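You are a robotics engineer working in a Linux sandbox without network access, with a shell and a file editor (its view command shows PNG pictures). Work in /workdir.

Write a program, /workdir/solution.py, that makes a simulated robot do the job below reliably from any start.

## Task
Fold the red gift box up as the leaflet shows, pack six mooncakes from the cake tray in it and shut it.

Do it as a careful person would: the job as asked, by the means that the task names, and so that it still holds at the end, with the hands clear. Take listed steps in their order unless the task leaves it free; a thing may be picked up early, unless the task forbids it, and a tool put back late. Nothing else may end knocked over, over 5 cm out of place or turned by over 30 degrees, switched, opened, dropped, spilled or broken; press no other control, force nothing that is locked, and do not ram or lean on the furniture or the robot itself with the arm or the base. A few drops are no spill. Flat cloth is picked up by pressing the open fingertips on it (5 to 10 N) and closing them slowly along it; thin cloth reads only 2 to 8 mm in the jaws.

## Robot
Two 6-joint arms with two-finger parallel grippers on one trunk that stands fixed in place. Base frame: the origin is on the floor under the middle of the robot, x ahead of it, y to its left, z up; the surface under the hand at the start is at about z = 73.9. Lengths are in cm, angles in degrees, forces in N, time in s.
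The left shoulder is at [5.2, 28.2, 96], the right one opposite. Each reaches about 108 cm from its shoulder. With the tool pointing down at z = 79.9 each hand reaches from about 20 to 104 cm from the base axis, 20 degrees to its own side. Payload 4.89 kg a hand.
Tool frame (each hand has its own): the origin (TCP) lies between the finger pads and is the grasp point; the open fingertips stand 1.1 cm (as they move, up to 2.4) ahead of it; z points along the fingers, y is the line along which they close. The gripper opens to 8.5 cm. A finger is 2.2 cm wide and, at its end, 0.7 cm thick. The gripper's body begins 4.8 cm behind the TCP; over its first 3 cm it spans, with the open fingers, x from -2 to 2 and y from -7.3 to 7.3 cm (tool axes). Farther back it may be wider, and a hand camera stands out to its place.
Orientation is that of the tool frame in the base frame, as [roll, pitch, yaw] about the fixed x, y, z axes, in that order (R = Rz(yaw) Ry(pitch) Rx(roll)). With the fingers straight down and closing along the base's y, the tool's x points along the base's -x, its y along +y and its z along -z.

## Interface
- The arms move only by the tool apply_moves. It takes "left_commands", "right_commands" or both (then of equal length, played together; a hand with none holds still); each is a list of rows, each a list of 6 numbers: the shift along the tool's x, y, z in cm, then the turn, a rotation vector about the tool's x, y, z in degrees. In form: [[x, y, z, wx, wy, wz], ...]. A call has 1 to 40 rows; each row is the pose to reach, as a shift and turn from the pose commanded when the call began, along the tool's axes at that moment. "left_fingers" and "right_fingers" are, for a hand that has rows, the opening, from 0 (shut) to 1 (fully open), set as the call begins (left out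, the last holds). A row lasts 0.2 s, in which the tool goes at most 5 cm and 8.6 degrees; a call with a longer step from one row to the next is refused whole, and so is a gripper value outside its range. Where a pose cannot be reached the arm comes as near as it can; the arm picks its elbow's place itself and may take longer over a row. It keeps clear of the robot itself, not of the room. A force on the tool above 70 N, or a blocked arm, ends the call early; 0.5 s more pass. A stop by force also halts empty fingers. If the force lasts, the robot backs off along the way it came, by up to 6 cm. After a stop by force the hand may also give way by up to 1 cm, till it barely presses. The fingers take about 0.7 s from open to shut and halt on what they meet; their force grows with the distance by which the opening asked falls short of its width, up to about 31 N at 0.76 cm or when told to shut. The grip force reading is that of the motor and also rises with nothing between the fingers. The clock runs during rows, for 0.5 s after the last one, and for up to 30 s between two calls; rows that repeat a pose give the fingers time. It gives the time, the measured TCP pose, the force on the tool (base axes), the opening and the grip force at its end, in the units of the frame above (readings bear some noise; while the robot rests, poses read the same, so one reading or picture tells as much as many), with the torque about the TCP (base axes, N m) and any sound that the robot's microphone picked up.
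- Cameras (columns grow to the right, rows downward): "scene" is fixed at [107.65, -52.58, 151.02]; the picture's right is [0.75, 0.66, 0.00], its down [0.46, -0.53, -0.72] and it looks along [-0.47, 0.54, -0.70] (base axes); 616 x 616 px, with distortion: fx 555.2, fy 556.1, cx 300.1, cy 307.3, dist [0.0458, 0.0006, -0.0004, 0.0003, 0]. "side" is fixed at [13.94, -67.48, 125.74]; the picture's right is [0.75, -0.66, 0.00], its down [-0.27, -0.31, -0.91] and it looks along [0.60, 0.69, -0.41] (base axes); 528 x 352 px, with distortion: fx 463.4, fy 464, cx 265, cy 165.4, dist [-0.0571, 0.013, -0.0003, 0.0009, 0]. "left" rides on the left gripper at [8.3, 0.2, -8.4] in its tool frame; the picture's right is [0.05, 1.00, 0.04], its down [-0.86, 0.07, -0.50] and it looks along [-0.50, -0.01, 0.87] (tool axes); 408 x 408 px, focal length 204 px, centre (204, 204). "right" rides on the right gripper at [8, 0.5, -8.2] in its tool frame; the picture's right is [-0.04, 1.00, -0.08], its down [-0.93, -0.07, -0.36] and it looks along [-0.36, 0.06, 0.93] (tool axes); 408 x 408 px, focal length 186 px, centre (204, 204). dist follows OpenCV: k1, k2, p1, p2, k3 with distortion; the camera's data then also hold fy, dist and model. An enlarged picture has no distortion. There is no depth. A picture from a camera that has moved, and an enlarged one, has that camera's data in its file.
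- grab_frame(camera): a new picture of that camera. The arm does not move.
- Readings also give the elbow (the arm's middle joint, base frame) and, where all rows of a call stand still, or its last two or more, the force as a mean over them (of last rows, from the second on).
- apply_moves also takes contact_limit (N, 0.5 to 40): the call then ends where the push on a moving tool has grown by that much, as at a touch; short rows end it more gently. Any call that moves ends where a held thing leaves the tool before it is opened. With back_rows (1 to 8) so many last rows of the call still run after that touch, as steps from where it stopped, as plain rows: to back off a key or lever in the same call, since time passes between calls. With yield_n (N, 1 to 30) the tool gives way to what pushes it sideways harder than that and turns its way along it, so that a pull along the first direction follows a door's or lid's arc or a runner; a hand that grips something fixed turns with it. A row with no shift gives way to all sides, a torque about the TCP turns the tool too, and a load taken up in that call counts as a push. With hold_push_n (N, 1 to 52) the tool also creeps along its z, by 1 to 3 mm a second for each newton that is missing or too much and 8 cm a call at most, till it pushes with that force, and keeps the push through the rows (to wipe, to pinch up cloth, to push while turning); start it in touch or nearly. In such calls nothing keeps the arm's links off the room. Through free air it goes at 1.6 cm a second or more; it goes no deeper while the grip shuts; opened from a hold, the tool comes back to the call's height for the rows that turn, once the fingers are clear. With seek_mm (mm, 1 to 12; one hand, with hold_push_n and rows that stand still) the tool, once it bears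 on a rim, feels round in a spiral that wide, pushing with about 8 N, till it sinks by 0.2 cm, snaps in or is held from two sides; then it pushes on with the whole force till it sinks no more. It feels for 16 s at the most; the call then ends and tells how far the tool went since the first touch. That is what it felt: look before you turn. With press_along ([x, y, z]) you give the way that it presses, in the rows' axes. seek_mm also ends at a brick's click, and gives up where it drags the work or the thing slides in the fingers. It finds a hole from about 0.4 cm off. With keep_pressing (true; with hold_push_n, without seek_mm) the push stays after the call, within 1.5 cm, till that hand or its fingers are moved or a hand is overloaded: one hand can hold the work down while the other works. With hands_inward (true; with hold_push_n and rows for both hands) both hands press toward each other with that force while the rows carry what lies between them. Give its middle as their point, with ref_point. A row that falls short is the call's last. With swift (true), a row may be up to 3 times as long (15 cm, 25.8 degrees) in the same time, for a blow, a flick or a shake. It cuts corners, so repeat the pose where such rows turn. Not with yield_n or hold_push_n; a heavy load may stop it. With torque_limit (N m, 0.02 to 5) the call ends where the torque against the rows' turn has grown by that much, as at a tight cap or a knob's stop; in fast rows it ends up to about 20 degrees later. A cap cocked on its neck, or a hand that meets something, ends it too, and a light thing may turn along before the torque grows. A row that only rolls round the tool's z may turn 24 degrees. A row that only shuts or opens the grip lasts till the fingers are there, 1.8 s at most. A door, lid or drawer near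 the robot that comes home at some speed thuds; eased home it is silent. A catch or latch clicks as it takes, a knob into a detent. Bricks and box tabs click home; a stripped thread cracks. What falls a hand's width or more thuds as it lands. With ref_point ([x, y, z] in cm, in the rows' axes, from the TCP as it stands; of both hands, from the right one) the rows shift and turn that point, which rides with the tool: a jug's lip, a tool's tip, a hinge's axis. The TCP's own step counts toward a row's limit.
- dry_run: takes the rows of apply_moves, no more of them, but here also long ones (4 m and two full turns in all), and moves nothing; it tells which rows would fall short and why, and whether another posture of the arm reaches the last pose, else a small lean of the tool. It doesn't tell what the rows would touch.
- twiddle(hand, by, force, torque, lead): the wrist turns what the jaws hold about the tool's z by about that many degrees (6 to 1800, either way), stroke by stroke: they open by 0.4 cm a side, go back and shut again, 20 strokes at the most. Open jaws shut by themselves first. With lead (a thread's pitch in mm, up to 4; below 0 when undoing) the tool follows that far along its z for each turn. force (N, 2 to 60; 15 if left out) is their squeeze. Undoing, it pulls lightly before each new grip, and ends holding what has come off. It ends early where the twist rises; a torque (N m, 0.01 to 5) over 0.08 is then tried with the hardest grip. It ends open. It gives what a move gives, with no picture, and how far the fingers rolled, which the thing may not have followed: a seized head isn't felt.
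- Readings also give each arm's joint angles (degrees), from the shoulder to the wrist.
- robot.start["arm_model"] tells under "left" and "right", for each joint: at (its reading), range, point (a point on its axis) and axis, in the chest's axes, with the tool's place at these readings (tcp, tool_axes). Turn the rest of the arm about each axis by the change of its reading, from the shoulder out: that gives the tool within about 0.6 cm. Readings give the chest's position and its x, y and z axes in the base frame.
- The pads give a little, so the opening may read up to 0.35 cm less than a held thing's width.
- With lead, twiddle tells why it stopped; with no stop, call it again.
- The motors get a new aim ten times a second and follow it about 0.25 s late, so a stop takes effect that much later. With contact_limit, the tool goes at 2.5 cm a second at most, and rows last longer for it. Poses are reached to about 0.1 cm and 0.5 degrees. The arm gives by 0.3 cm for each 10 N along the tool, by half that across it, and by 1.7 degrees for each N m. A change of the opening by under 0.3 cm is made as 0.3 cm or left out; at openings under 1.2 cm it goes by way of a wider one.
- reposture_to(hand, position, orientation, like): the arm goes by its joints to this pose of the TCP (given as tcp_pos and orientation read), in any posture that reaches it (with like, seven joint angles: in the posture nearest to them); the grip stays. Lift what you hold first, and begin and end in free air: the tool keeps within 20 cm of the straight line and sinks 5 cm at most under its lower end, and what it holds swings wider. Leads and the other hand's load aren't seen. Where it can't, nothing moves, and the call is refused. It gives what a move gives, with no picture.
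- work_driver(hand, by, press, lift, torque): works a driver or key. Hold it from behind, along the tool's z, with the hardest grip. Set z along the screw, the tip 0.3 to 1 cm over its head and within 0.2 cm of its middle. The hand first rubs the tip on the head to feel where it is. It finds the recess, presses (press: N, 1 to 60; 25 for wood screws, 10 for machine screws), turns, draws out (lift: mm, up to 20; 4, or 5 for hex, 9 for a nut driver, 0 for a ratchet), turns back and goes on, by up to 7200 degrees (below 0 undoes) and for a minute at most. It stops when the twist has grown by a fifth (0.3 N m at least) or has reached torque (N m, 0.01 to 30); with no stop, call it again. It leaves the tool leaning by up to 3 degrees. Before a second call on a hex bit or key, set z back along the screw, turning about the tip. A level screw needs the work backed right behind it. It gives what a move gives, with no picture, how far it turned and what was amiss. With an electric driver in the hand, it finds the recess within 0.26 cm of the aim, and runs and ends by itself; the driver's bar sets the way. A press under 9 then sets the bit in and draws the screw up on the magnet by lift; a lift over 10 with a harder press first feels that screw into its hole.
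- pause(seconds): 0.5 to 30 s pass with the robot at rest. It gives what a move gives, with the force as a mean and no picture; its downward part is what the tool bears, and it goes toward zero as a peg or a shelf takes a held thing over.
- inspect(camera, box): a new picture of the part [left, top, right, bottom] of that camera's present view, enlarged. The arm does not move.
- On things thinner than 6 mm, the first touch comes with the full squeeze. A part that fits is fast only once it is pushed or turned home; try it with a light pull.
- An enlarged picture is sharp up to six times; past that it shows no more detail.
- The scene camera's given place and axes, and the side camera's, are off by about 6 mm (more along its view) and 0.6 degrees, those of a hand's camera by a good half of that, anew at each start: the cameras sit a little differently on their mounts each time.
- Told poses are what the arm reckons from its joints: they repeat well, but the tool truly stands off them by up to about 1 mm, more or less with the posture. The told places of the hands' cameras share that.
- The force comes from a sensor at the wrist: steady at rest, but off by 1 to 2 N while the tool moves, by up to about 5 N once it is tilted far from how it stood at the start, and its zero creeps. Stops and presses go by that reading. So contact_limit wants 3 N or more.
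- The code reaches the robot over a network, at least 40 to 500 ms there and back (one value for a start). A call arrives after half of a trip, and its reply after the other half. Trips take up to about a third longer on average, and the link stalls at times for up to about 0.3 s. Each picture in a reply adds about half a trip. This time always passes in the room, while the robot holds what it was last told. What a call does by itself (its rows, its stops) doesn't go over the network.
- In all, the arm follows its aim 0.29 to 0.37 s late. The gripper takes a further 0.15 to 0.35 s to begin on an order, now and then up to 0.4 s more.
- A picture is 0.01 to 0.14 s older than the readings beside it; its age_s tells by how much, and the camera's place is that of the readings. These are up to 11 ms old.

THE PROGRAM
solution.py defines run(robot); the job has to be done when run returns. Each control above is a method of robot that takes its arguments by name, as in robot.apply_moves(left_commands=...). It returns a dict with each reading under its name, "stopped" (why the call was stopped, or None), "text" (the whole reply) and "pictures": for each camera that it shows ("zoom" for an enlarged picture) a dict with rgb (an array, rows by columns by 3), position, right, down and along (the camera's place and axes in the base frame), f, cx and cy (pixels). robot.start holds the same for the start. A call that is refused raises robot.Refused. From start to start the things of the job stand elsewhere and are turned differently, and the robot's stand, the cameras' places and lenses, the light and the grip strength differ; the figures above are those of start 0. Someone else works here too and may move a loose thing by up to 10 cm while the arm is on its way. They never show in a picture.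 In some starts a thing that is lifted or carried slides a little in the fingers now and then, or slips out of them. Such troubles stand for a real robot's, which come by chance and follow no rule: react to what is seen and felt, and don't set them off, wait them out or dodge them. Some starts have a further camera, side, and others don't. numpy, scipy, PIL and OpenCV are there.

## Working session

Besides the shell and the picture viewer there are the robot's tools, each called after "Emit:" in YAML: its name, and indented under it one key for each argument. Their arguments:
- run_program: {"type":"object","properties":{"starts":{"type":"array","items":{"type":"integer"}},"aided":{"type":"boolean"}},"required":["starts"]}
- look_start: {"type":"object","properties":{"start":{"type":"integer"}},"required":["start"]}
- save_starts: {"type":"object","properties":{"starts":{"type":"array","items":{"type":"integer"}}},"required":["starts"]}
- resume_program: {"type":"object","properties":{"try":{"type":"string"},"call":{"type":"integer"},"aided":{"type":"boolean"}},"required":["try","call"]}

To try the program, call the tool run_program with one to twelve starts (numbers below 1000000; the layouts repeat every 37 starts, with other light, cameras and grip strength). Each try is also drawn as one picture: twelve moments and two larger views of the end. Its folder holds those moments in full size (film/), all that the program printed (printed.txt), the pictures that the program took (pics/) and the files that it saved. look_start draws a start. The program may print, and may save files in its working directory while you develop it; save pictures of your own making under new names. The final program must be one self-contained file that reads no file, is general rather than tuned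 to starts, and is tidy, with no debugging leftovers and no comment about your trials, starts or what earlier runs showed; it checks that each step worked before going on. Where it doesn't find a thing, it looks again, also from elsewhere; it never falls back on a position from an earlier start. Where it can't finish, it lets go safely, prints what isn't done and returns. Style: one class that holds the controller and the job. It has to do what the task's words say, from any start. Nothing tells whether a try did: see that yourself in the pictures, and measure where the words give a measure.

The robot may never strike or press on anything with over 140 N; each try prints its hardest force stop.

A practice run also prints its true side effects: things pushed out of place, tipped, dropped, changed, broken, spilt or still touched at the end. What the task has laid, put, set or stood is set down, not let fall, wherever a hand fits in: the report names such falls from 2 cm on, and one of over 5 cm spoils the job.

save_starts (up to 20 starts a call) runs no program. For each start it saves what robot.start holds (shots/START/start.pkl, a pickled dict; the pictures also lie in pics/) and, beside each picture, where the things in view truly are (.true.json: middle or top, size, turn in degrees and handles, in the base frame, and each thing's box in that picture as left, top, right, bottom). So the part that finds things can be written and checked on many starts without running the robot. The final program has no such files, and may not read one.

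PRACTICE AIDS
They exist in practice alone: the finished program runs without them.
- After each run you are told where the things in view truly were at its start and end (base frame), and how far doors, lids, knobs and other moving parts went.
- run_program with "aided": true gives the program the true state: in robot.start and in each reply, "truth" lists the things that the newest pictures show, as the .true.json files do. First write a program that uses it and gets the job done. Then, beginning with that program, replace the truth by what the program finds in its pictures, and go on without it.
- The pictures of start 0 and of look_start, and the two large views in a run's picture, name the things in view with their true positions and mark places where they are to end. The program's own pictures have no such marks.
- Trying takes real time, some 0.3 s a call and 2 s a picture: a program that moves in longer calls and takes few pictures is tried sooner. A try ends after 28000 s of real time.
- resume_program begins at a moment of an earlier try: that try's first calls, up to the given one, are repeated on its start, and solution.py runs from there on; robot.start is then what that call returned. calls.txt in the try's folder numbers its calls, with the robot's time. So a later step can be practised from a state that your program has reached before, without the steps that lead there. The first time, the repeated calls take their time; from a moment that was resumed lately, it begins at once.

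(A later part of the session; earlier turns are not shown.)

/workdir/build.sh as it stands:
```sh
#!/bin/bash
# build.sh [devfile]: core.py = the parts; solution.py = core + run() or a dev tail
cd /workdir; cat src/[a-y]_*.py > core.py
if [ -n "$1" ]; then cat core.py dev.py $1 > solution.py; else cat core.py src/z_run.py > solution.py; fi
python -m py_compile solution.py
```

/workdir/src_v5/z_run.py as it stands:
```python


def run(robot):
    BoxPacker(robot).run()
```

```bash
cd /workdir && cat dev.py full.py && ./build.sh full.py && awk 'length>130' src/*.py
```

```text
import pickle, time, builtins, traceback
from PIL import Image
np.set_printoptions(precision=2, suppress=True, linewidth=220)
def log(*a):
    with open('log.txt', 'a') as f: builtins.print(*a, file=f)
def ab(name): return ''.join(w[0] for w in name.split()) + ('g' if name.endswith('wing') else '')
class Count:
    def __init__(s, r): s._r = r; s.n = 0; s.start = r.start; s.Refused = r.Refused; s.truth = {}; s.cakes = []; s.pics = []
    def __getattr__(s, k):
        f = getattr(s._r, k)
        def g(**kw):
            s.n += 1; r = f(**kw)
            if r.get('stopped'): log('   STOP', s.n, r['stopped'][:130])
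            if 'heard' in r.get('text', ''): log('   ', s.n, [l for l in r['text'].split('\n') if 'heard' in l][0][:80])
            if k == 'apply_moves': s.truth = {}
            tr = r.get('truth') if r.get('pictures') else None
            if tr:
                tr = tr['things'] if isinstance(tr, dict) else tr
                s.cakes = [t for t in tr if t['name'] == 'mooncake']
                s.truth.update({t['name'].replace('red gift box ', '').replace('left', 'near').replace('right', 'far').replace('lid ', ''): t for t in tr})
            return r
        return g
class Dev(BoxPacker):
    verbose = True
    def ck(s, name):
        log('==', name, 'call', s.robot.n, 't', s.reading.get('t'))
        pickle.dump({k: v for k, v in s.__dict__.items() if k not in ('robot', 'ways', 'room', 'overviews', 'survey')}, open(f'ck_{s.robot.n}.pkl', 'wb'))
    @classmethod
    def resume(cls, robot, run, n):
        s = cls.__new__(cls); s.__dict__.update(pickle.load(open(f'/workdir/runs/{run}/ck_{n}.pkl', 'rb')))
        s.room, s.overviews = pickle.load(open(f'/workdir/runs/{run}/room.pkl', 'rb')); s.keep_room()
        s.robot = Count(robot); s.robot.n = n; s.ways = {}; s.clicks = s.setbacks = 0; s.packer = getattr(s, 'packer', 'right'); s.survey = lambda: None
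        for k, v in (('axis', None), ('tried', []), ('slipped', False)): s.__dict__.setdefault(k, v)
        return s
    def keep_room(s):
        pickle.dump(((s.room[0], s.room[1].astype(np.float32)), {'scene': {**s.overviews['scene'], 'tones': None}}), open('room.pkl', 'wb'))
    def view(s, camera, picture):
        v = super().view(camera, picture); v['n'] = s.robot.n
        with open('views.pkl', 'ab') as f: pickle.dump((s.robot.n, camera, {k: x for k, x in picture.items() if k != 'rgb'}, {k: x for k, x in s.reading.items() if k[:4] in ('left', 'righ')}), f)
        return v
    def chart_table(s, views):
        super().chart_table(views); s.keep_room(); log('chart', round(s.table, 2), s.table_edge, s.tray, s.mount_error)
    def choose(s, stages):
        s.ck('choose'); name, parts = super().choose(stages)
        log('  ', name, [(p.hand[0], attitude_of(p.poses[0]).round().tolist()) for p in parts], s.rate([parts], [s.place])[1]); return name, parts
    def slide(s, place, parts):
        log('   slide', s.place, '->', place, parts.hand, parts.opening, s.under_tray()); super().slide(place, parts)
    def fit_box(s, views, place, calibrate=False):
        r = super().fit_box(views, place, calibrate); s.counts = r[3]
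        if calibrate: log('   calib', r[0], r[3].tolist())
        return r
    def recognise(s, views, place, creases=()):
        before = dict(s.angles)
        ok = super().recognise(views, place, creases); T = s.robot.truth; extra = ''
        with open('looks.pkl', 'ab') as f: pickle.dump(([v['n'] for v in views], place, before, set(s.bent), list(creases), T), f)
        if 'red gift box' in T:
            b = T['red gift box']; extra = f"err {s.place - [*b['centre'][:2], b['yaw']]}"
        ang = ' '.join(f"{ab(k)}={s.angles[k]:.0f}" + (f"/{T[k]['now']:.0f}" if k in T else '') for k in PANELS if k in s.bent)
        log('   look' if ok else '   LOOK FAILED', s.robot.n, s.place, extra, ' '.join(f'{a}/{b}' for a, b in s.counts), ang); return ok
    def move(s, paths=None, jaws=None, **k):
        ok = super().move(paths, jaws, **k)
        who = [f.name for f in traceback.extract_stack() if f.name not in ('move', 'work', 'stroke')][-1]
        I = np.linalg.inv(s.box_frame()) if s.place is not None else np.eye(4)
        line = f"      m {s.robot.n} {who} " + ' '.join(f"{h[0]}{carry(I @ s.measured(h), 2.4 * Z).round(1)} F{(I[:3, :3] @ s.force(h)).round(0)} w{s.width(h)}/{s.squeeze(h)}" for h in HANDS)
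        with open('moves.txt', 'a') as f: builtins.print(re.sub(r' +', ' ', line), file=f)
        for h in HANDS:
            g = gap(s.aim[h], s.measured(h))
            if g[0] > 1.5 + (who in ('slide', 'roll_front')) or g[1] > 4 or np.linalg.norm(s.force(h)) > 35 + 15 * (who in ('slide', 'roll_front')): log('   OFF', s.robot.n, who, h, np.round(g, 1), s.force(h))
        return ok
    def spot_cakes(s, views, *a):
        r = super().spot_cakes(views, *a); log('   spot', s.robot.n, len(r)); return r
    def measure_cakes(s, views, cakes, resize=False):
        r = super().measure_cakes(views, cakes, resize)
        if s.robot.cakes:
            tc = np.array([c['centre'][:2] for c in s.robot.cakes]); m = np.array(r)[:, :2]
            log('   cakes', (m - tc[cdist(m, tc).argmin(1)]).round(2).tolist(), s.cake_size, s.robot.cakes[0]['size'])
        elif resize: log('   size', s.cake_size)
        return r
    def shows_pattern(s, view, cake):
        hue, _ = s.lay_out(view, view["tones"][1], s.level_grid(cake, 1, 0.1, cake[2] + s.cake_size[1]))
        log('   pattern', np.std(hue - cv2.GaussianBlur(hue, (0, 0), 3)).round(3)); return super().shows_pattern(view, cake)
    def lay_cake(s, slot, yaw, lean):
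        log('   grip', s.packer, s.width(s.packer), s.squeeze(s.packer), slot, yaw, 'lean', lean); s.ck('lay'); ok = super().lay_cake(slot, yaw, lean)
        if not ok: log('   SLIP')
        return ok
    def pick_cake(s, *a):
        log('   pick', a[0], a[1:], s.axis); r = super().pick_cake(*a)
        if r is None: log('   SLIP? cake gone', s.robot.n)
        return r
    def count_cakes(s):
        super().count_cakes(); log('   count: empty', len(s.slots), 'astray', s.cakes)
    def let_go(s):
        log('   TROUBLE', s.robot.n, traceback.format_exc().strip().split('\n')[-1]); super().let_go()
    def tell(s, tag, cam='scene', names=('front wall', 'wall top', 'inner wall', 'near side', 'far side', 'near front ear', 'far front ear')):
        I = np.linalg.inv(s.box_frame()); F = {h: (I[:3, :3] @ s.force(h)).round(0) for h in HANDS}
        snd = 'CLICK' if 'click' in s.reading.get('text', '') else ''
        s.robot.grab_frame(camera=cam); T = s.robot.truth
        log(tag, *[f"{ab(k)}={T[k]['now']:.0f}" for k in names if k in T], F['right'], s.width('right'), s.squeeze('right'), snd)
def run(robot):
    Dev(Count(robot)).run()
```

Emit:
run_program:
  starts: [4070,4071,4082,4084,4085,4086,4087,4088,4089,4103,4104,4105]
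  aided: false

```text
start 4070: the program ran to its end; ended at 967 s after 564 calls; force stops 0; side effects: none; picture: runs/080_start4070/film.png
truly, at the start (base frame, cm): red gift box middle [67.4, 15.2, 74.0], turned 3.0 degrees; mooncake middle [66.9, -23.0, 75.7], turned -58.0 degrees; red gift box inside top [67.4, 15.3, 74.1], turned 3.0 degrees; mooncake middle [73.3, -24.4, 75.7], turned -155.0 degrees; mooncake middle [62.5, -12.3, 75.7], turned 74.0 degrees; mooncake middle [60.5, -21.4, 75.7], turned 23.0 degrees; mooncake middle [75.4, -16.6, 75.7], turned -60.0 degrees; mooncake middle [69.0, -15.6, 75.7], turned 54.0 degrees; red gift box left side middle [55.2, 14.6, 74.0], turned to 0.0 degrees (shut 90.0, open 0.0); red gift box left front ear middle [55.7, 4.7, 74.0], turned to -0.0 degrees (shut 90.0, open 0.0); red gift box left back ear middle [54.8, 24.4, 74.0], turned to 0.0 degrees (shut 90.0, open 0.0); red gift box front wall middle [67.9, 5.4, 74.0], turned to -0.0 degrees (shut 90.0, open 0.0); red gift box wall top middle [68.0, 2.5, 74.0], turned to -0.0 degrees (shut 90.0, open 0.0); red gift box inner wall middle [68.1, -0.3, 74.0], turned to -0.0 degrees (shut 90.0, open 0.0); red gift box back wall middle [67.0, 25.0, 74.0], turned to -0.0 degrees (shut 90.0, open 0.0); red gift box left lid wing middle [55.3, 34.3, 74.0], turned to 0.0 degrees (shut 90.0, open 0.0)
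truly, at the end (base frame, cm): red gift box middle [63.8, 15.2, 74.0], turned 13.0 degrees; mooncake middle [68.5, 19.1, 75.5], turned 73.0 degrees; red gift box inside top [63.7, 15.3, 74.1], turned 13.0 degrees; mooncake middle [69.9, 13.7, 75.5], turned 53.0 degrees; mooncake middle [63.3, 17.7, 75.5], turned -62.0 degrees; mooncake middle [64.6, 12.5, 75.5], turned 21.0 degrees; mooncake middle [58.0, 16.5, 75.5], turned -45.0 degrees; mooncake middle [59.1, 11.1, 75.5], turned -157.0 degrees; cake tray middle [68.2, -18.2, 74.5], turned -103.0 degrees; red gift box left back ear middle [55.5, 20.4, 76.6], turned to 90.7 degrees (shut 90.0, open 0.0); red gift box back wall middle [62.1, 22.3, 76.6], turned to 87.7 degrees (shut 90.0, open 0.0); red gift box right back ear middle [68.8, 23.5, 76.6], turned to 90.9 degrees (shut 90.0, open 0.0); red gift box left lid wing middle [54.8, 13.2, 77.5], turned to 91.2 degrees (shut 90.0, open 0.0); red gift box left side middle [54.4, 13.0, 76.6], turned to 89.4 degrees (shut 90.0, open 0.0); red gift box lid middle [63.6, 15.7, 79.5], turned to 90.3 degrees (shut 90.0, open 0.0); red gift box left front ear middle [58.8, 6.8, 76.6], turned to 89.6 degrees (shut 90.0, open 0.0)
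truly, parts that move: red gift box left side turns from 90 (shut) to 0 (open) degrees: 0 at the start, 0 to 156.8 on the way, 89.4 at the end; red gift box left front ear turns from 90 (shut) to 0 (open) degrees: -0 at the start, -47.7 to 170 on the way, 89.6 at the end; red gift box left back ear turns from 90 (shut) to 0 (open) degrees: 0 at the start, -47.7 to 170.6 on the way, 90.7 at the end; red gift box front wall turns from 90 (shut) to 0 (open) degrees: -0 at the start, -0 to 90.5 on the way, 89.5 at the end; red gift box wall top turns from 90 (shut) to 0 (open) degrees: -0 at the start, -0 to 102.2 on the way, 92.1 at the end; red gift box inner wall turns from 90 (shut) to 0 (open) degrees: -0 at the start, -0 to 95.8 on the way, 87.1 at the end; red gift box back wall turns from 90 (shut) to 0 (open) degrees: -0 at the start, -0.1 to 90.5 on the way, 87.7 at the end; red gift box left lid wing turns from 90 (shut) to 0 (open) degrees: 0 at the start, 0 to 172 on the way, 91.2 at the end
The box is folded, packed with six mooncakes and shut.

start 4071: the program ran to its end; ended at 1281 s after 778 calls; force stops 0; side effects: none; picture: runs/080_start4071/film.png
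truly, at the start (base frame, cm): red gift box middle [63.9, 12.1, 74.5], turned 30.0 degrees; mooncake middle [75.0, -33.7, 76.2], turned -1.0 degrees; red gift box inside top [63.9, 12.2, 74.6], turned 30.0 degrees; mooncake middle [73.7, -25.4, 76.2], turned 112.0 degrees; mooncake middle [73.6, -18.1, 76.2], turned -8.0 degrees; mooncake middle [69.0, -33.2, 76.2], turned -50.0 degrees; mooncake middle [67.4, -20.9, 76.2], turned 76.0 degrees; mooncake middle [66.4, -26.6, 76.2], turned 179.0 degrees; red gift box left side middle [53.4, 6.0, 74.5], turned to 0.0 degrees (shut 90.0, open 0.0); red gift box front wall middle [68.9, 3.7, 74.5], turned to -0.0 degrees (shut 90.0, open 0.0); red gift box back wall middle [59.0, 20.6, 74.5], turned to -0.0 degrees (shut 90.0, open 0.0); red gift box left front ear middle [58.4, -2.6, 74.5], turned to -0.0 degrees (shut 90.0, open 0.0); red gift box left back ear middle [48.5, 14.4, 74.5], turned to 0.0 degrees (shut 90.0, open 0.0); red gift box wall top middle [70.3, 1.2, 74.5], turned to -0.0 degrees (shut 90.0, open 0.0); red gift box inner wall middle [71.8, -1.2, 74.5], turned to -0.0 degrees (shut 90.0, open 0.0); red gift box right side middle [74.5, 18.3, 74.5], turned to -0.0 degrees (shut 90.0, open 0.0)
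truly, at the end (base frame, cm): red gift box middle [64.6, 12.3, 74.5], turned 20.0 degrees; mooncake middle [68.6, 16.6, 76.0], turned -4.0 degrees; red gift box inside top [64.6, 12.4, 74.6], turned 20.0 degrees; mooncake middle [70.6, 11.6, 76.0], turned 110.0 degrees; mooncake middle [63.7, 14.8, 76.0], turned 116.0 degrees; mooncake middle [65.6, 9.7, 76.0], turned -177.0 degrees; mooncake middle [58.8, 13.1, 76.0], turned -31.0 degrees; mooncake middle [60.5, 7.9, 76.0], turned 4.0 degrees; cake tray middle [71.2, -26.6, 74.9], turned 10.0 degrees; red gift box left back ear middle [55.9, 16.5, 77.1], turned to 91.6 degrees (shut 90.0, open 0.0); red gift box back wall middle [62.2, 19.2, 77.1], turned to 87.8 degrees (shut 90.0, open 0.0); red gift box right back ear middle [68.8, 21.1, 77.1], turned to 91.6 degrees (shut 90.0, open 0.0); red gift box left front ear middle [60.7, 3.5, 77.1], turned to 89.6 degrees (shut 90.0, open 0.0); red gift box lid middle [64.4, 12.8, 79.9], turned to 90.7 degrees (shut 90.0, open 0.0); red gift box left lid wing middle [55.9, 9.4, 77.9], turned to 91.3 degrees (shut 90.0, open 0.0); red gift box left side middle [55.6, 9.1, 77.1], turned to 89.4 degrees (shut 90.0, open 0.0)
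truly, parts that move: red gift box left side turns from 90 (shut) to 0 (open) degrees: 0 at the start, 0 to 156.5 on the way, 89.4 at the end; red gift box front wall turns from 90 (shut) to 0 (open) degrees: -0 at the start, -0 to 90.5 on the way, 89.5 at the end; red gift box back wall turns from 90 (shut) to 0 (open) degrees: -0 at the start, -0.1 to 90.5 on the way, 87.8 at the end; red gift box left front ear turns from 90 (shut) to 0 (open) degrees: -0 at the start, -46.4 to 170.2 on the way, 89.6 at the end; red gift box left back ear turns from 90 (shut) to 0 (open) degrees: 0 at the start, -46.3 to 171.1 on the way, 91.6 at the end; red gift box wall top turns from 90 (shut) to 0 (open) degrees: -0 at the start, -0 to 102.1 on the way, 91.9 at the end; red gift box inner wall turns from 90 (shut) to 0 (open) degrees: -0 at the start, -0 to 96.1 on the way, 87.3 at the end; red gift box right side turns from 90 (shut) to 0 (open) degrees: -0 at the start, -0 to 155.6 on the way, 89.4 at the end
The box is folded, packed with six mooncakes and shut.

start 4082: the program ran to its end; ended at 1161 s after 702 calls; force stops 0; side effects: none; picture: runs/080_start4082/film.png
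truly, at the start (base frame, cm): red gift box middle [75.9, 6.8, 74.3], turned -37.0 degrees; mooncake middle [75.3, -14.0, 76.0], turned -93.0 degrees; red gift box inside top [76.0, 6.9, 74.4], turned -37.0 degrees; mooncake middle [69.9, -18.5, 76.0], turned 143.0 degrees; mooncake middle [76.6, -21.9, 75.9], turned 101.0 degrees; mooncake middle [80.4, -27.9, 75.9], turned 27.0 degrees; mooncake middle [87.0, -22.6, 75.9], turned -157.0 degrees; mooncake middle [81.9, -18.0, 75.9], turned -141.0 degrees; red gift box left front ear middle [60.3, 6.3, 74.3], turned to -0.0 degrees (shut 90.0, open 0.0); red gift box left side middle [66.2, 14.2, 74.3], turned to -0.0 degrees (shut 90.0, open 0.0); cake tray middle [77.9, -20.3, 74.8], turned -140.0 degrees; red gift box inner wall middle [66.6, -5.5, 74.3], turned to -0.0 degrees (shut 90.0, open 0.0); red gift box wall top middle [68.3, -3.3, 74.3], turned to -0.0 degrees (shut 90.0, open 0.0); red gift box front wall middle [70.0, -1.0, 74.3], turned to -0.0 degrees (shut 90.0, open 0.0); red gift box left back ear middle [72.1, 21.9, 74.3], turned to 0.0 degrees (shut 90.0, open 0.0); red gift box right front ear middle [79.7, -8.5, 74.3], turned to -0.1 degrees (shut 90.0, open 0.0)
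truly, at the end (base frame, cm): red gift box middle [76.2, 14.3, 74.3], turned 21.0 degrees; mooncake middle [80.3, 19.0, 75.6], turned -88.0 degrees; red gift box inside top [76.1, 14.5, 74.4], turned 21.0 degrees; mooncake middle [82.4, 13.6, 75.6], turned -133.0 degrees; mooncake middle [75.3, 16.8, 75.6], turned 148.0 degrees; mooncake middle [77.1, 11.8, 75.6], turned 107.0 degrees; mooncake middle [70.2, 14.9, 75.6], turned -152.0 degrees; mooncake middle [72.3, 9.9, 75.6], turned 33.0 degrees; cake tray middle [77.9, -20.3, 74.7], turned -140.0 degrees; red gift box left back ear middle [67.3, 18.4, 76.9], turned to 90.9 degrees (shut 90.0, open 0.0); red gift box back wall middle [73.6, 21.2, 76.9], turned to 87.7 degrees (shut 90.0, open 0.0); red gift box right back ear middle [80.1, 23.2, 76.8], turned to 91.1 degrees (shut 90.0, open 0.0); red gift box lid middle [76.0, 14.9, 79.8], turned to 89.7 degrees (shut 90.0, open 0.0); red gift box left front ear middle [72.4, 5.4, 76.9], turned to 89.6 degrees (shut 90.0, open 0.0); red gift box left lid wing middle [67.5, 11.2, 77.8], turned to 91.1 degrees (shut 90.0, open 0.0); red gift box left side middle [67.2, 10.9, 76.9], turned to 89.3 degrees (shut 90.0, open 0.0)
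truly, parts that move: red gift box left front ear turns from 90 (shut) to 0 (open) degrees: -0 at the start, -49.1 to 172 on the way, 89.6 at the end; red gift box left side turns from 90 (shut) to 0 (open) degrees: -0 at the start, -0 to 157.2 on the way, 89.3 at the end; red gift box inner wall turns from 90 (shut) to 0 (open) degrees: -0 at the start, -0 to 99.6 on the way, 88.6 at the end; red gift box wall top turns from 90 (shut) to 0 (open) degrees: -0 at the start, -0 to 101.3 on the way, 90.6 at the end; red gift box front wall turns from 90 (shut) to 0 (open) degrees: -0 at the start, -0 to 90.5 on the way, 89.5 at the end; red gift box left back ear turns from 90 (shut) to 0 (open) degrees: 0 at the start, -49 to 169.7 on the way, 90.9 at the end; red gift box right front ear turns from 90 (shut) to 0 (open) degrees: -0.1 at the start, -36.4 to 170 on the way, 89.6 at the end; red gift box back wall turns from 90 (shut) to 0 (open) degrees: -0 at the start, -0.2 to 90.5 on the way, 87.7 at the end
The box is folded, packed with six mooncakes and shut.

start 4084: the program ran to its end; ended at 1237 s after 658 calls; force stops 0; side effects: none; picture: runs/080_start4084/film.png
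truly, at the start (base frame, cm): red gift box middle [66.0, 16.1, 73.4], turned 30.0 degrees; mooncake middle [66.7, -20.6, 75.0], turned -56.0 degrees; red gift box inside top [65.9, 16.2, 73.5], turned 30.0 degrees; mooncake middle [73.8, -16.6, 75.0], turned 80.0 degrees; mooncake middle [80.9, -31.1, 75.0], turned -43.0 degrees; mooncake middle [71.0, -27.5, 75.0], turned -104.0 degrees; mooncake middle [73.2, -33.6, 75.0], turned 118.0 degrees; mooncake middle [76.9, -23.8, 75.0], turned 37.0 degrees; red gift box left side middle [55.4, 10.1, 73.4], turned to 0.0 degrees (shut 90.0, open 0.0); red gift box left front ear middle [60.3, 1.5, 73.4], turned to -0.0 degrees (shut 90.0, open 0.0); red gift box front wall middle [70.8, 7.6, 73.4], turned to -0.0 degrees (shut 90.0, open 0.0); red gift box wall top middle [72.2, 5.1, 73.4], turned to -0.0 degrees (shut 90.0, open 0.0); red gift box left back ear middle [50.6, 18.6, 73.4], turned to 0.0 degrees (shut 90.0, open 0.0); red gift box inner wall middle [73.6, 2.7, 73.4], turned to -0.0 degrees (shut 90.0, open 0.0); red gift box back wall middle [61.1, 24.6, 73.4], turned to -0.0 degrees (shut 90.0, open 0.0); red gift box right side middle [76.6, 22.1, 73.4], turned to -0.0 degrees (shut 90.0, open 0.0)
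truly, at the end (base frame, cm): red gift box middle [64.8, 13.9, 73.4], turned 19.0 degrees; mooncake middle [69.1, 18.2, 74.8], turned 83.0 degrees; red gift box inside top [64.8, 14.0, 73.5], turned 19.0 degrees; mooncake middle [70.7, 13.0, 74.8], turned -52.0 degrees; mooncake middle [63.9, 16.7, 74.8], turned 40.0 degrees; mooncake middle [65.6, 11.2, 74.8], turned -101.0 degrees; mooncake middle [58.7, 14.8, 74.8], turned -41.0 degrees; mooncake middle [60.7, 9.7, 74.8], turned 121.0 degrees; red gift box left back ear middle [56.1, 18.2, 76.0], turned to 92.5 degrees (shut 90.0, open 0.0); red gift box back wall middle [62.5, 20.8, 76.0], turned to 87.8 degrees (shut 90.0, open 0.0); cake tray middle [73.6, -24.3, 73.8], turned 28.0 degrees; red gift box right back ear middle [69.1, 22.6, 76.0], turned to 92.7 degrees (shut 90.0, open 0.0); red gift box left front ear middle [60.7, 5.1, 76.0], turned to 89.6 degrees (shut 90.0, open 0.0); red gift box left lid wing middle [56.1, 11.1, 76.9], turned to 91.7 degrees (shut 90.0, open 0.0); red gift box lid middle [64.7, 14.4, 78.9], turned to 90.0 degrees (shut 90.0, open 0.0); red gift box left side middle [55.7, 10.8, 76.0], turned to 89.4 degrees (shut 90.0, open 0.0)
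truly, parts that move: red gift box left side turns from 90 (shut) to 0 (open) degrees: 0 at the start, 0 to 156.1 on the way, 89.4 at the end; red gift box left front ear turns from 90 (shut) to 0 (open) degrees: -0 at the start, -45.3 to 170.6 on the way, 89.6 at the end; red gift box front wall turns from 90 (shut) to 0 (open) degrees: -0 at the start, -0 to 90.5 on the way, 89.5 at the end; red gift box wall top turns from 90 (shut) to 0 (open) degrees: -0 at the start, -0 to 101.9 on the way, 92 at the end; red gift box left back ear turns from 90 (shut) to 0 (open) degrees: 0 at the start, -45.2 to 172 on the way, 92.5 at the end; red gift box inner wall turns from 90 (shut) to 0 (open) degrees: -0 at the start, -0 to 107.8 on the way, 87.2 at the end; red gift box back wall turns from 90 (shut) to 0 (open) degrees: -0 at the start, -0.2 to 90.6 on the way, 87.8 at the end; red gift box right side turns from 90 (shut) to 0 (open) degrees: -0 at the start, -0 to 155.9 on the way, 89.8 at the end
The box is folded, packed with six mooncakes and shut.

start 4085: the program ran to its end; ended at 1137 s after 755 calls; force stops 0; side effects: none; picture: runs/080_start4085/film.png
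truly, at the start (base frame, cm): red gift box middle [74.7, 8.1, 74.0], turned -12.0 degrees; mooncake middle [73.9, -26.9, 75.6], turned 175.0 degrees; red gift box inside top [74.7, 8.2, 74.1], turned -12.0 degrees; mooncake middle [83.4, -28.5, 75.6], turned -180.0 degrees; mooncake middle [79.4, -24.6, 75.6], turned -107.0 degrees; mooncake middle [76.3, -32.9, 75.6], turned 176.0 degrees; mooncake middle [70.3, -21.0, 75.6], turned 95.0 degrees; mooncake middle [77.9, -16.8, 75.6], turned 40.0 degrees; red gift box left side middle [62.7, 10.7, 74.0], turned to 0.0 degrees (shut 90.0, open 0.0); red gift box left front ear middle [60.7, 1.0, 74.0], turned to -0.0 degrees (shut 90.0, open 0.0); red gift box left back ear middle [64.9, 20.2, 74.0], turned to 0.0 degrees (shut 90.0, open 0.0); cake tray middle [76.9, -24.5, 74.3], turned 25.0 degrees; red gift box front wall middle [72.6, -1.5, 74.0], turned to -0.0 degrees (shut 90.0, open 0.0); red gift box back wall middle [76.8, 17.7, 74.0], turned to -0.0 degrees (shut 90.0, open 0.0); red gift box wall top middle [71.9, -4.3, 74.0], turned to -0.0 degrees (shut 90.0, open 0.0); red gift box left lid wing middle [67.9, 29.7, 74.0], turned to 0.0 degrees (shut 90.0, open 0.0)
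truly, at the end (base frame, cm): red gift box middle [68.7, 5.8, 74.0], turned -14.0 degrees; mooncake middle [74.6, 7.0, 75.4], turned 42.0 degrees; red gift box inside top [68.7, 5.9, 74.1], turned -14.0 degrees; mooncake middle [73.4, 2.1, 75.4], turned 96.0 degrees; mooncake middle [69.4, 8.4, 75.4], turned -76.0 degrees; mooncake middle [68.0, 3.3, 75.4], turned 175.0 degrees; mooncake middle [64.2, 9.8, 75.4], turned -180.0 degrees; mooncake middle [62.9, 4.6, 75.4], turned 177.0 degrees; red gift box left back ear middle [63.8, 14.2, 76.6], turned to 92.0 degrees (shut 90.0, open 0.0); red gift box left front ear middle [60.4, 0.7, 76.6], turned to 89.6 degrees (shut 90.0, open 0.0); red gift box wall top middle [66.9, -1.0, 79.2], turned to 91.3 degrees (shut 90.0, open 0.0); red gift box left lid wing middle [59.8, 8.3, 77.1], turned to 90.7 degrees (shut 90.0, open 0.0); red gift box left side middle [59.3, 8.2, 76.6], turned to 89.5 degrees (shut 90.0, open 0.0); cake tray middle [76.9, -24.5, 74.3], turned 25.0 degrees; red gift box front wall middle [66.9, -1.2, 76.6], turned to 89.5 degrees (shut 90.0, open 0.0); red gift box inner wall middle [67.0, -0.7, 76.6], turned to 87.9 degrees (shut 90.0, open 0.0)
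truly, parts that move: red gift box left side turns from 90 (shut) to 0 (open) degrees: 0 at the start, 0 to 156.2 on the way, 89.5 at the end; red gift box left front ear turns from 90 (shut) to 0 (open) degrees: -0 at the start, -45.3 to 172 on the way, 89.6 at the end; red gift box left back ear turns from 90 (shut) to 0 (open) degrees: 0 at the start, -45.3 to 172 on the way, 92 at the end; red gift box front wall turns from 90 (shut) to 0 (open) degrees: -0 at the start, -0 to 90.5 on the way, 89.5 at the end; red gift box back wall turns from 90 (shut) to 0 (open) degrees: -0 at the start, -0.2 to 90.5 on the way, 87.9 at the end; red gift box wall top turns from 90 (shut) to 0 (open) degrees: -0 at the start, -0 to 102.3 on the way, 91.3 at the end; red gift box left lid wing turns from 90 (shut) to 0 (open) degrees: 0 at the start, 0 to 172 on the way, 90.7 at the end; red gift box right side turns from 90 (shut) to 0 (open) degrees: 0 at the start, 0 to 154 on the way, 89.5 at the end
The box is folded, packed with six mooncakes and shut.

start 4086: the program ran to its end; ended at 1142 s after 680 calls; force stops 0; side effects: none; picture: runs/080_start4086/film.png
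truly, at the start (base frame, cm): red gift box middle [73.5, 25.9, 75.0], turned 17.0 degrees; mooncake middle [77.9, -35.4, 76.6], turned -140.0 degrees; red gift box inside top [73.5, 26.0, 75.1], turned 17.0 degrees; mooncake middle [78.6, -19.6, 76.6], turned 78.0 degrees; mooncake middle [76.6, -26.7, 76.6], turned -73.0 degrees; mooncake middle [70.2, -35.3, 76.6], turned 147.0 degrees; mooncake middle [68.1, -18.4, 76.6], turned -73.0 degrees; mooncake middle [69.4, -23.7, 76.6], turned -29.0 degrees; red gift box left front ear middle [64.6, 12.9, 75.0], turned to -0.0 degrees (shut 90.0, open 0.0); red gift box left side middle [61.8, 22.4, 75.0], turned to -0.0 degrees (shut 90.0, open 0.0); red gift box front wall middle [76.3, 16.5, 75.0], turned to -0.0 degrees (shut 90.0, open 0.0); red gift box wall top middle [77.1, 13.7, 75.0], turned to -0.0 degrees (shut 90.0, open 0.0); red gift box inner wall middle [77.9, 11.1, 75.0], turned to -0.0 degrees (shut 90.0, open 0.0); red gift box left back ear middle [59.0, 31.8, 75.0], turned to 0.0 degrees (shut 90.0, open 0.0); red gift box back wall middle [70.7, 35.3, 75.0], turned to -0.0 degrees (shut 90.0, open 0.0); red gift box right front ear middle [88.0, 19.9, 75.0], turned to -0.0 degrees (shut 90.0, open 0.0)
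truly, at the end (base frame, cm): red gift box middle [72.9, 12.9, 75.0], turned 7.0 degrees; mooncake middle [78.2, 16.3, 76.4], turned -82.0 degrees; red gift box inside top [72.9, 13.0, 75.1], turned 7.0 degrees; mooncake middle [78.8, 10.8, 76.4], turned 85.0 degrees; mooncake middle [72.6, 15.7, 76.4], turned -23.0 degrees; mooncake middle [73.4, 10.2, 76.4], turned -67.0 degrees; mooncake middle [67.4, 15.0, 76.4], turned 95.0 degrees; mooncake middle [67.9, 9.4, 76.4], turned -134.0 degrees; cake tray middle [73.6, -26.2, 75.4], turned -1.0 degrees; red gift box left back ear middle [65.3, 19.0, 77.6], turned to 90.9 degrees (shut 90.0, open 0.0); red gift box back wall middle [72.1, 20.2, 77.6], turned to 87.7 degrees (shut 90.0, open 0.0); red gift box left lid wing middle [63.8, 12.0, 78.3], turned to 91.3 degrees (shut 90.0, open 0.0); red gift box left side middle [63.4, 11.8, 77.6], turned to 89.2 degrees (shut 90.0, open 0.0); red gift box left front ear middle [67.1, 5.2, 77.6], turned to 89.6 degrees (shut 90.0, open 0.0); red gift box right back ear middle [78.9, 20.6, 77.6], turned to 90.9 degrees (shut 90.0, open 0.0); red gift box lid middle [72.9, 13.5, 80.3], turned to 91.0 degrees (shut 90.0, open 0.0)
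truly, parts that move: red gift box left front ear turns from 90 (shut) to 0 (open) degrees: -0 at the start, -52.7 to 170.3 on the way, 89.6 at the end; red gift box left side turns from 90 (shut) to 0 (open) degrees: -0 at the start, -0 to 158.2 on the way, 89.2 at the end; red gift box front wall turns from 90 (shut) to 0 (open) degrees: -0 at the start, -0 to 90.5 on the way, 89.5 at the end; red gift box wall top turns from 90 (shut) to 0 (open) degrees: -0 at the start, -0 to 88.3 on the way, 85.4 at the end; red gift box inner wall turns from 90 (shut) to 0 (open) degrees: -0 at the start, -0 to 128.1 on the way, 93.8 at the end; red gift box left back ear turns from 90 (shut) to 0 (open) degrees: 0 at the start, -52.6 to 171.3 on the way, 90.9 at the end; red gift box back wall turns from 90 (shut) to 0 (open) degrees: -0 at the start, -0.3 to 90.5 on the way, 87.7 at the end; red gift box right front ear turns from 90 (shut) to 0 (open) degrees: -0 at the start, -40.6 to 169 on the way, 89.6 at the end
The box is folded, packed with six mooncakes and shut.

start 4087: the program ran to its end; ended at 1039 s after 623 calls; force stops 0; side effects: none; picture: runs/080_start4087/film.png
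truly, at the start (base frame, cm): red gift box middle [77.1, 18.6, 75.0], turned 19.0 degrees; mooncake middle [82.7, -20.5, 76.6], turned -81.0 degrees; red gift box inside top [77.0, 18.7, 75.1], turned 19.0 degrees; mooncake middle [88.5, -16.0, 76.6], turned -1.0 degrees; mooncake middle [93.2, -23.8, 76.6], turned 174.0 degrees; mooncake middle [77.3, -19.0, 76.6], turned 31.0 degrees; mooncake middle [77.8, -29.0, 76.6], turned 48.0 degrees; mooncake middle [83.8, -27.2, 76.6], turned -88.0 degrees; red gift box left side middle [65.5, 14.7, 75.0], turned to 0.0 degrees (shut 90.0, open 0.0); red gift box left back ear middle [62.4, 24.0, 75.0], turned to 0.0 degrees (shut 90.0, open 0.0); red gift box left front ear middle [68.7, 5.4, 75.0], turned to -0.0 degrees (shut 90.0, open 0.0); red gift box left lid wing middle [60.1, 33.6, 75.0], turned to 0.0 degrees (shut 90.0, open 0.0); red gift box back wall middle [73.9, 27.9, 75.0], turned to -0.0 degrees (shut 90.0, open 0.0); red gift box front wall middle [80.2, 9.3, 75.0], turned to -0.0 degrees (shut 90.0, open 0.0); red gift box wall top middle [81.1, 6.6, 75.0], turned to -0.0 degrees (shut 90.0, open 0.0); red gift box inner wall middle [82.0, 4.0, 75.0], turned to -0.0 degrees (shut 90.0, open 0.0)
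truly, at the end (base frame, cm): red gift box middle [73.4, 10.6, 75.0], turned -11.0 degrees; mooncake middle [79.4, 12.3, 76.4], turned 36.0 degrees; red gift box inside top [73.5, 10.7, 75.1], turned -11.0 degrees; mooncake middle [78.6, 6.9, 76.4], turned 4.0 degrees; mooncake middle [74.3, 13.2, 76.4], turned -76.0 degrees; mooncake middle [73.2, 7.8, 76.4], turned -83.0 degrees; mooncake middle [68.8, 14.0, 76.4], turned 179.0 degrees; mooncake middle [67.9, 8.9, 76.4], turned 53.0 degrees; red gift box left back ear middle [68.0, 18.6, 77.6], turned to 91.7 degrees (shut 90.0, open 0.0); red gift box left lid wing middle [64.4, 12.4, 78.3], turned to 91.3 degrees (shut 90.0, open 0.0); red gift box left side middle [64.0, 12.4, 77.6], turned to 89.3 degrees (shut 90.0, open 0.0); red gift box back wall middle [74.8, 17.8, 77.6], turned to 87.8 degrees (shut 90.0, open 0.0); cake tray middle [84.2, -21.8, 75.4], turned -70.0 degrees; red gift box left front ear middle [65.6, 5.0, 77.6], turned to 89.6 degrees (shut 90.0, open 0.0); red gift box wall top middle [72.1, 3.7, 80.2], turned to 90.2 degrees (shut 90.0, open 0.0); red gift box front wall middle [72.1, 3.5, 77.6], turned to 89.5 degrees (shut 90.0, open 0.0)
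truly, parts that move: red gift box left side turns from 90 (shut) to 0 (open) degrees: 0 at the start, 0 to 156.7 on the way, 89.3 at the end; red gift box left back ear turns from 90 (shut) to 0 (open) degrees: 0 at the start, -47 to 171.2 on the way, 91.7 at the end; red gift box left front ear turns from 90 (shut) to 0 (open) degrees: -0 at the start, -47.1 to 171.2 on the way, 89.6 at the end; red gift box left lid wing turns from 90 (shut) to 0 (open) degrees: 0 at the start, 0 to 172 on the way, 91.3 at the end; red gift box back wall turns from 90 (shut) to 0 (open) degrees: -0 at the start, -0.2 to 90.5 on the way, 87.8 at the end; red gift box front wall turns from 90 (shut) to 0 (open) degrees: -0 at the start, -0 to 90.6 on the way, 89.5 at the end; red gift box wall top turns from 90 (shut) to 0 (open) degrees: -0 at the start, -0 to 101.8 on the way, 90.2 at the end; red gift box inner wall turns from 90 (shut) to 0 (open) degrees: -0 at the start, -0 to 97.1 on the way, 89 at the end
The box is folded, packed with six mooncakes and shut.

start 4088: the program ran to its end; ended at 1134 s after 572 calls; force stops 0; side effects: none; picture: runs/080_start4088/film.png
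truly, at the start (base frame, cm): red gift box middle [68.6, 0.8, 73.3], turned 12.0 degrees; mooncake middle [62.3, -26.9, 75.0], turned -153.0 degrees; red gift box inside top [68.5, 0.9, 73.4], turned 12.0 degrees; mooncake middle [58.4, -36.3, 75.0], turned -173.0 degrees; mooncake middle [65.2, -32.5, 75.0], turned -13.0 degrees; mooncake middle [70.0, -39.7, 75.0], turned 80.0 degrees; mooncake middle [54.7, -29.7, 75.0], turned -52.0 degrees; mooncake middle [62.9, -41.4, 75.0], turned -135.0 degrees; red gift box left back ear middle [54.6, 7.7, 73.3], turned to 0.0 degrees (shut 90.0, open 0.0); red gift box left side middle [56.6, -1.9, 73.3], turned to 0.0 degrees (shut 90.0, open 0.0); red gift box back wall middle [66.4, 10.3, 73.3], turned to -0.0 degrees (shut 90.0, open 0.0); red gift box left lid wing middle [53.3, 17.5, 73.3], turned to 0.0 degrees (shut 90.0, open 0.0); red gift box lid middle [64.4, 19.6, 73.3], turned to -0.0 degrees (shut 90.0, open 0.0); red gift box left front ear middle [58.8, -11.5, 73.3], turned to -0.0 degrees (shut 90.0, open 0.0); cake tray middle [62.9, -33.9, 73.7], turned -148.0 degrees; red gift box front wall middle [70.7, -8.8, 73.3], turned to -0.0 degrees (shut 90.0, open 0.0)
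truly, at the end (base frame, cm): red gift box middle [69.3, 0.6, 73.3], turned 11.0 degrees; mooncake middle [74.2, 4.2, 74.8], turned -158.0 degrees; red gift box inside top [69.3, 0.7, 73.4], turned 11.0 degrees; mooncake middle [75.3, -1.0, 74.8], turned -17.0 degrees; mooncake middle [68.8, 3.2, 74.8], turned -56.0 degrees; mooncake middle [69.8, -2.1, 74.8], turned -177.0 degrees; mooncake middle [63.5, 2.2, 74.8], turned 76.0 degrees; mooncake middle [64.5, -3.0, 74.8], turned -139.0 degrees; cake tray middle [62.9, -33.9, 73.7], turned -148.0 degrees; red gift box left front ear middle [64.1, -7.5, 76.0], turned to 89.6 degrees (shut 90.0, open 0.0); red gift box left back ear middle [61.3, 5.9, 75.9], turned to 93.8 degrees (shut 90.0, open 0.0); red gift box back wall middle [67.9, 7.8, 76.0], turned to 88.0 degrees (shut 90.0, open 0.0); red gift box left lid wing middle [60.3, -1.0, 76.7], turned to 92.4 degrees (shut 90.0, open 0.0); red gift box left side middle [59.9, -1.2, 76.0], turned to 89.4 degrees (shut 90.0, open 0.0); red gift box wall top middle [70.7, -6.3, 78.5], turned to 92.0 degrees (shut 90.0, open 0.0); red gift box front wall middle [70.7, -6.5, 76.0], turned to 89.5 degrees (shut 90.0, open 0.0)
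truly, parts that move: red gift box left back ear turns from 90 (shut) to 0 (open) degrees: 0 at the start, -46.2 to 172 on the way, 93.8 at the end; red gift box left side turns from 90 (shut) to 0 (open) degrees: 0 at the start, 0 to 156.6 on the way, 89.4 at the end; red gift box back wall turns from 90 (shut) to 0 (open) degrees: -0 at the start, -0.1 to 90.6 on the way, 88 at the end; red gift box left lid wing turns from 90 (shut) to 0 (open) degrees: 0 at the start, 0 to 172 on the way, 92.4 at the end; red gift box lid turns from 90 (shut) to 0 (open) degrees: -0 at the start, -0.3 to 90.7 on the way, 90.7 at the end; red gift box left front ear turns from 90 (shut) to 0 (open) degrees: -0 at the start, -46.3 to 171.5 on the way, 89.6 at the end; red gift box front wall turns from 90 (shut) to 0 (open) degrees: -0 at the start, -0 to 90.5 on the way, 89.5 at the end; red gift box right side turns from 90 (shut) to 0 (open) degrees: -0 at the start, -0 to 154.8 on the way, 89.5 at the end
The box is folded, packed with six mooncakes and shut.

start 4089: the program ran to its end; ended at 962 s after 595 calls; force stops 0; side effects: none; picture: runs/080_start4089/film.png
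truly, at the start (base frame, cm): red gift box middle [60.8, 37.5, 74.4], turned 19.0 degrees; mooncake middle [86.3, 9.8, 76.0], turned 66.0 degrees; red gift box inside top [60.7, 37.7, 74.5], turned 19.0 degrees; mooncake middle [76.1, 7.6, 76.0], turned -97.0 degrees; mooncake middle [80.3, 14.6, 76.0], turned -38.0 degrees; mooncake middle [80.9, 4.4, 76.0], turned -170.0 degrees; mooncake middle [76.0, 1.4, 76.0], turned 34.0 degrees; mooncake middle [70.6, 3.6, 76.0], turned -119.0 degrees; red gift box left side middle [49.2, 33.6, 74.4], turned to -0.0 degrees (shut 90.0, open 0.0); red gift box front wall middle [64.0, 28.3, 74.4], turned to -0.0 degrees (shut 90.0, open 0.0); red gift box left front ear middle [52.5, 24.2, 74.4], turned to -0.0 degrees (shut 90.0, open 0.0); red gift box back wall middle [57.6, 46.8, 74.4], turned to -0.0 degrees (shut 90.0, open 0.0); red gift box left back ear middle [46.1, 42.8, 74.4], turned to 0.0 degrees (shut 90.0, open 0.0); red gift box wall top middle [64.9, 25.6, 74.4], turned to -0.0 degrees (shut 90.0, open 0.0); red gift box inner wall middle [65.8, 22.9, 74.4], turned to -0.0 degrees (shut 90.0, open 0.0); red gift box right side middle [72.3, 41.5, 74.4], turned to 0.0 degrees (shut 90.0, open 0.0)
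truly, at the end (base frame, cm): red gift box middle [62.7, 27.6, 74.4], turned 19.0 degrees; mooncake middle [67.1, 32.2, 75.8], turned -34.0 degrees; red gift box inside top [62.7, 27.7, 74.5], turned 19.0 degrees; mooncake middle [68.8, 27.1, 75.8], turned -93.0 degrees; mooncake middle [61.9, 30.4, 75.8], turned -84.0 degrees; mooncake middle [63.6, 25.3, 75.8], turned 23.0 degrees; mooncake middle [56.9, 28.5, 75.8], turned -166.0 degrees; mooncake middle [58.8, 23.5, 75.8], turned 71.0 degrees; red gift box left back ear middle [54.0, 31.9, 77.0], turned to 90.8 degrees (shut 90.0, open 0.0); red gift box back wall middle [60.3, 34.5, 77.0], turned to 87.6 degrees (shut 90.0, open 0.0); red gift box right back ear middle [66.9, 36.4, 77.0], turned to 90.8 degrees (shut 90.0, open 0.0); red gift box lid middle [62.5, 28.2, 80.0], turned to 89.4 degrees (shut 90.0, open 0.0); red gift box left lid wing middle [54.0, 24.7, 78.0], turned to 90.6 degrees (shut 90.0, open 0.0); red gift box left side middle [53.7, 24.4, 77.0], turned to 89.4 degrees (shut 90.0, open 0.0); red gift box right lid wing middle [71.4, 30.8, 78.0], turned to 91.0 degrees (shut 90.0, open 0.0); red gift box right side middle [71.8, 30.8, 77.0], turned to 89.4 degrees (shut 90.0, open 0.0)
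truly, parts that move: red gift box left side turns from 90 (shut) to 0 (open) degrees: -0 at the start, -0 to 157.8 on the way, 89.4 at the end; red gift box front wall turns from 90 (shut) to 0 (open) degrees: -0 at the start, -0 to 90.5 on the way, 89.5 at the end; red gift box left front ear turns from 90 (shut) to 0 (open) degrees: -0 at the start, -51.3 to 171.7 on the way, 89.6 at the end; red gift box back wall turns from 90 (shut) to 0 (open) degrees: -0 at the start, -0.3 to 90.5 on the way, 87.6 at the end; red gift box left back ear turns from 90 (shut) to 0 (open) degrees: 0 at the start, -51.3 to 170.2 on the way, 90.8 at the end; red gift box wall top turns from 90 (shut) to 0 (open) degrees: -0 at the start, -0 to 102.2 on the way, 90.3 at the end; red gift box inner wall turns from 90 (shut) to 0 (open) degrees: -0 at the start, -0 to 106.7 on the way, 88.9 at the end; red gift box right side turns from 90 (shut) to 0 (open) degrees: 0 at the start, 0 to 155.6 on the way, 89.4 at the end
The box is folded, packed with six mooncakes and shut.

start 4103: the program ran to its end; ended at 1350 s after 710 calls; force stops 0; side effects: none; picture: runs/080_start4103/film.png
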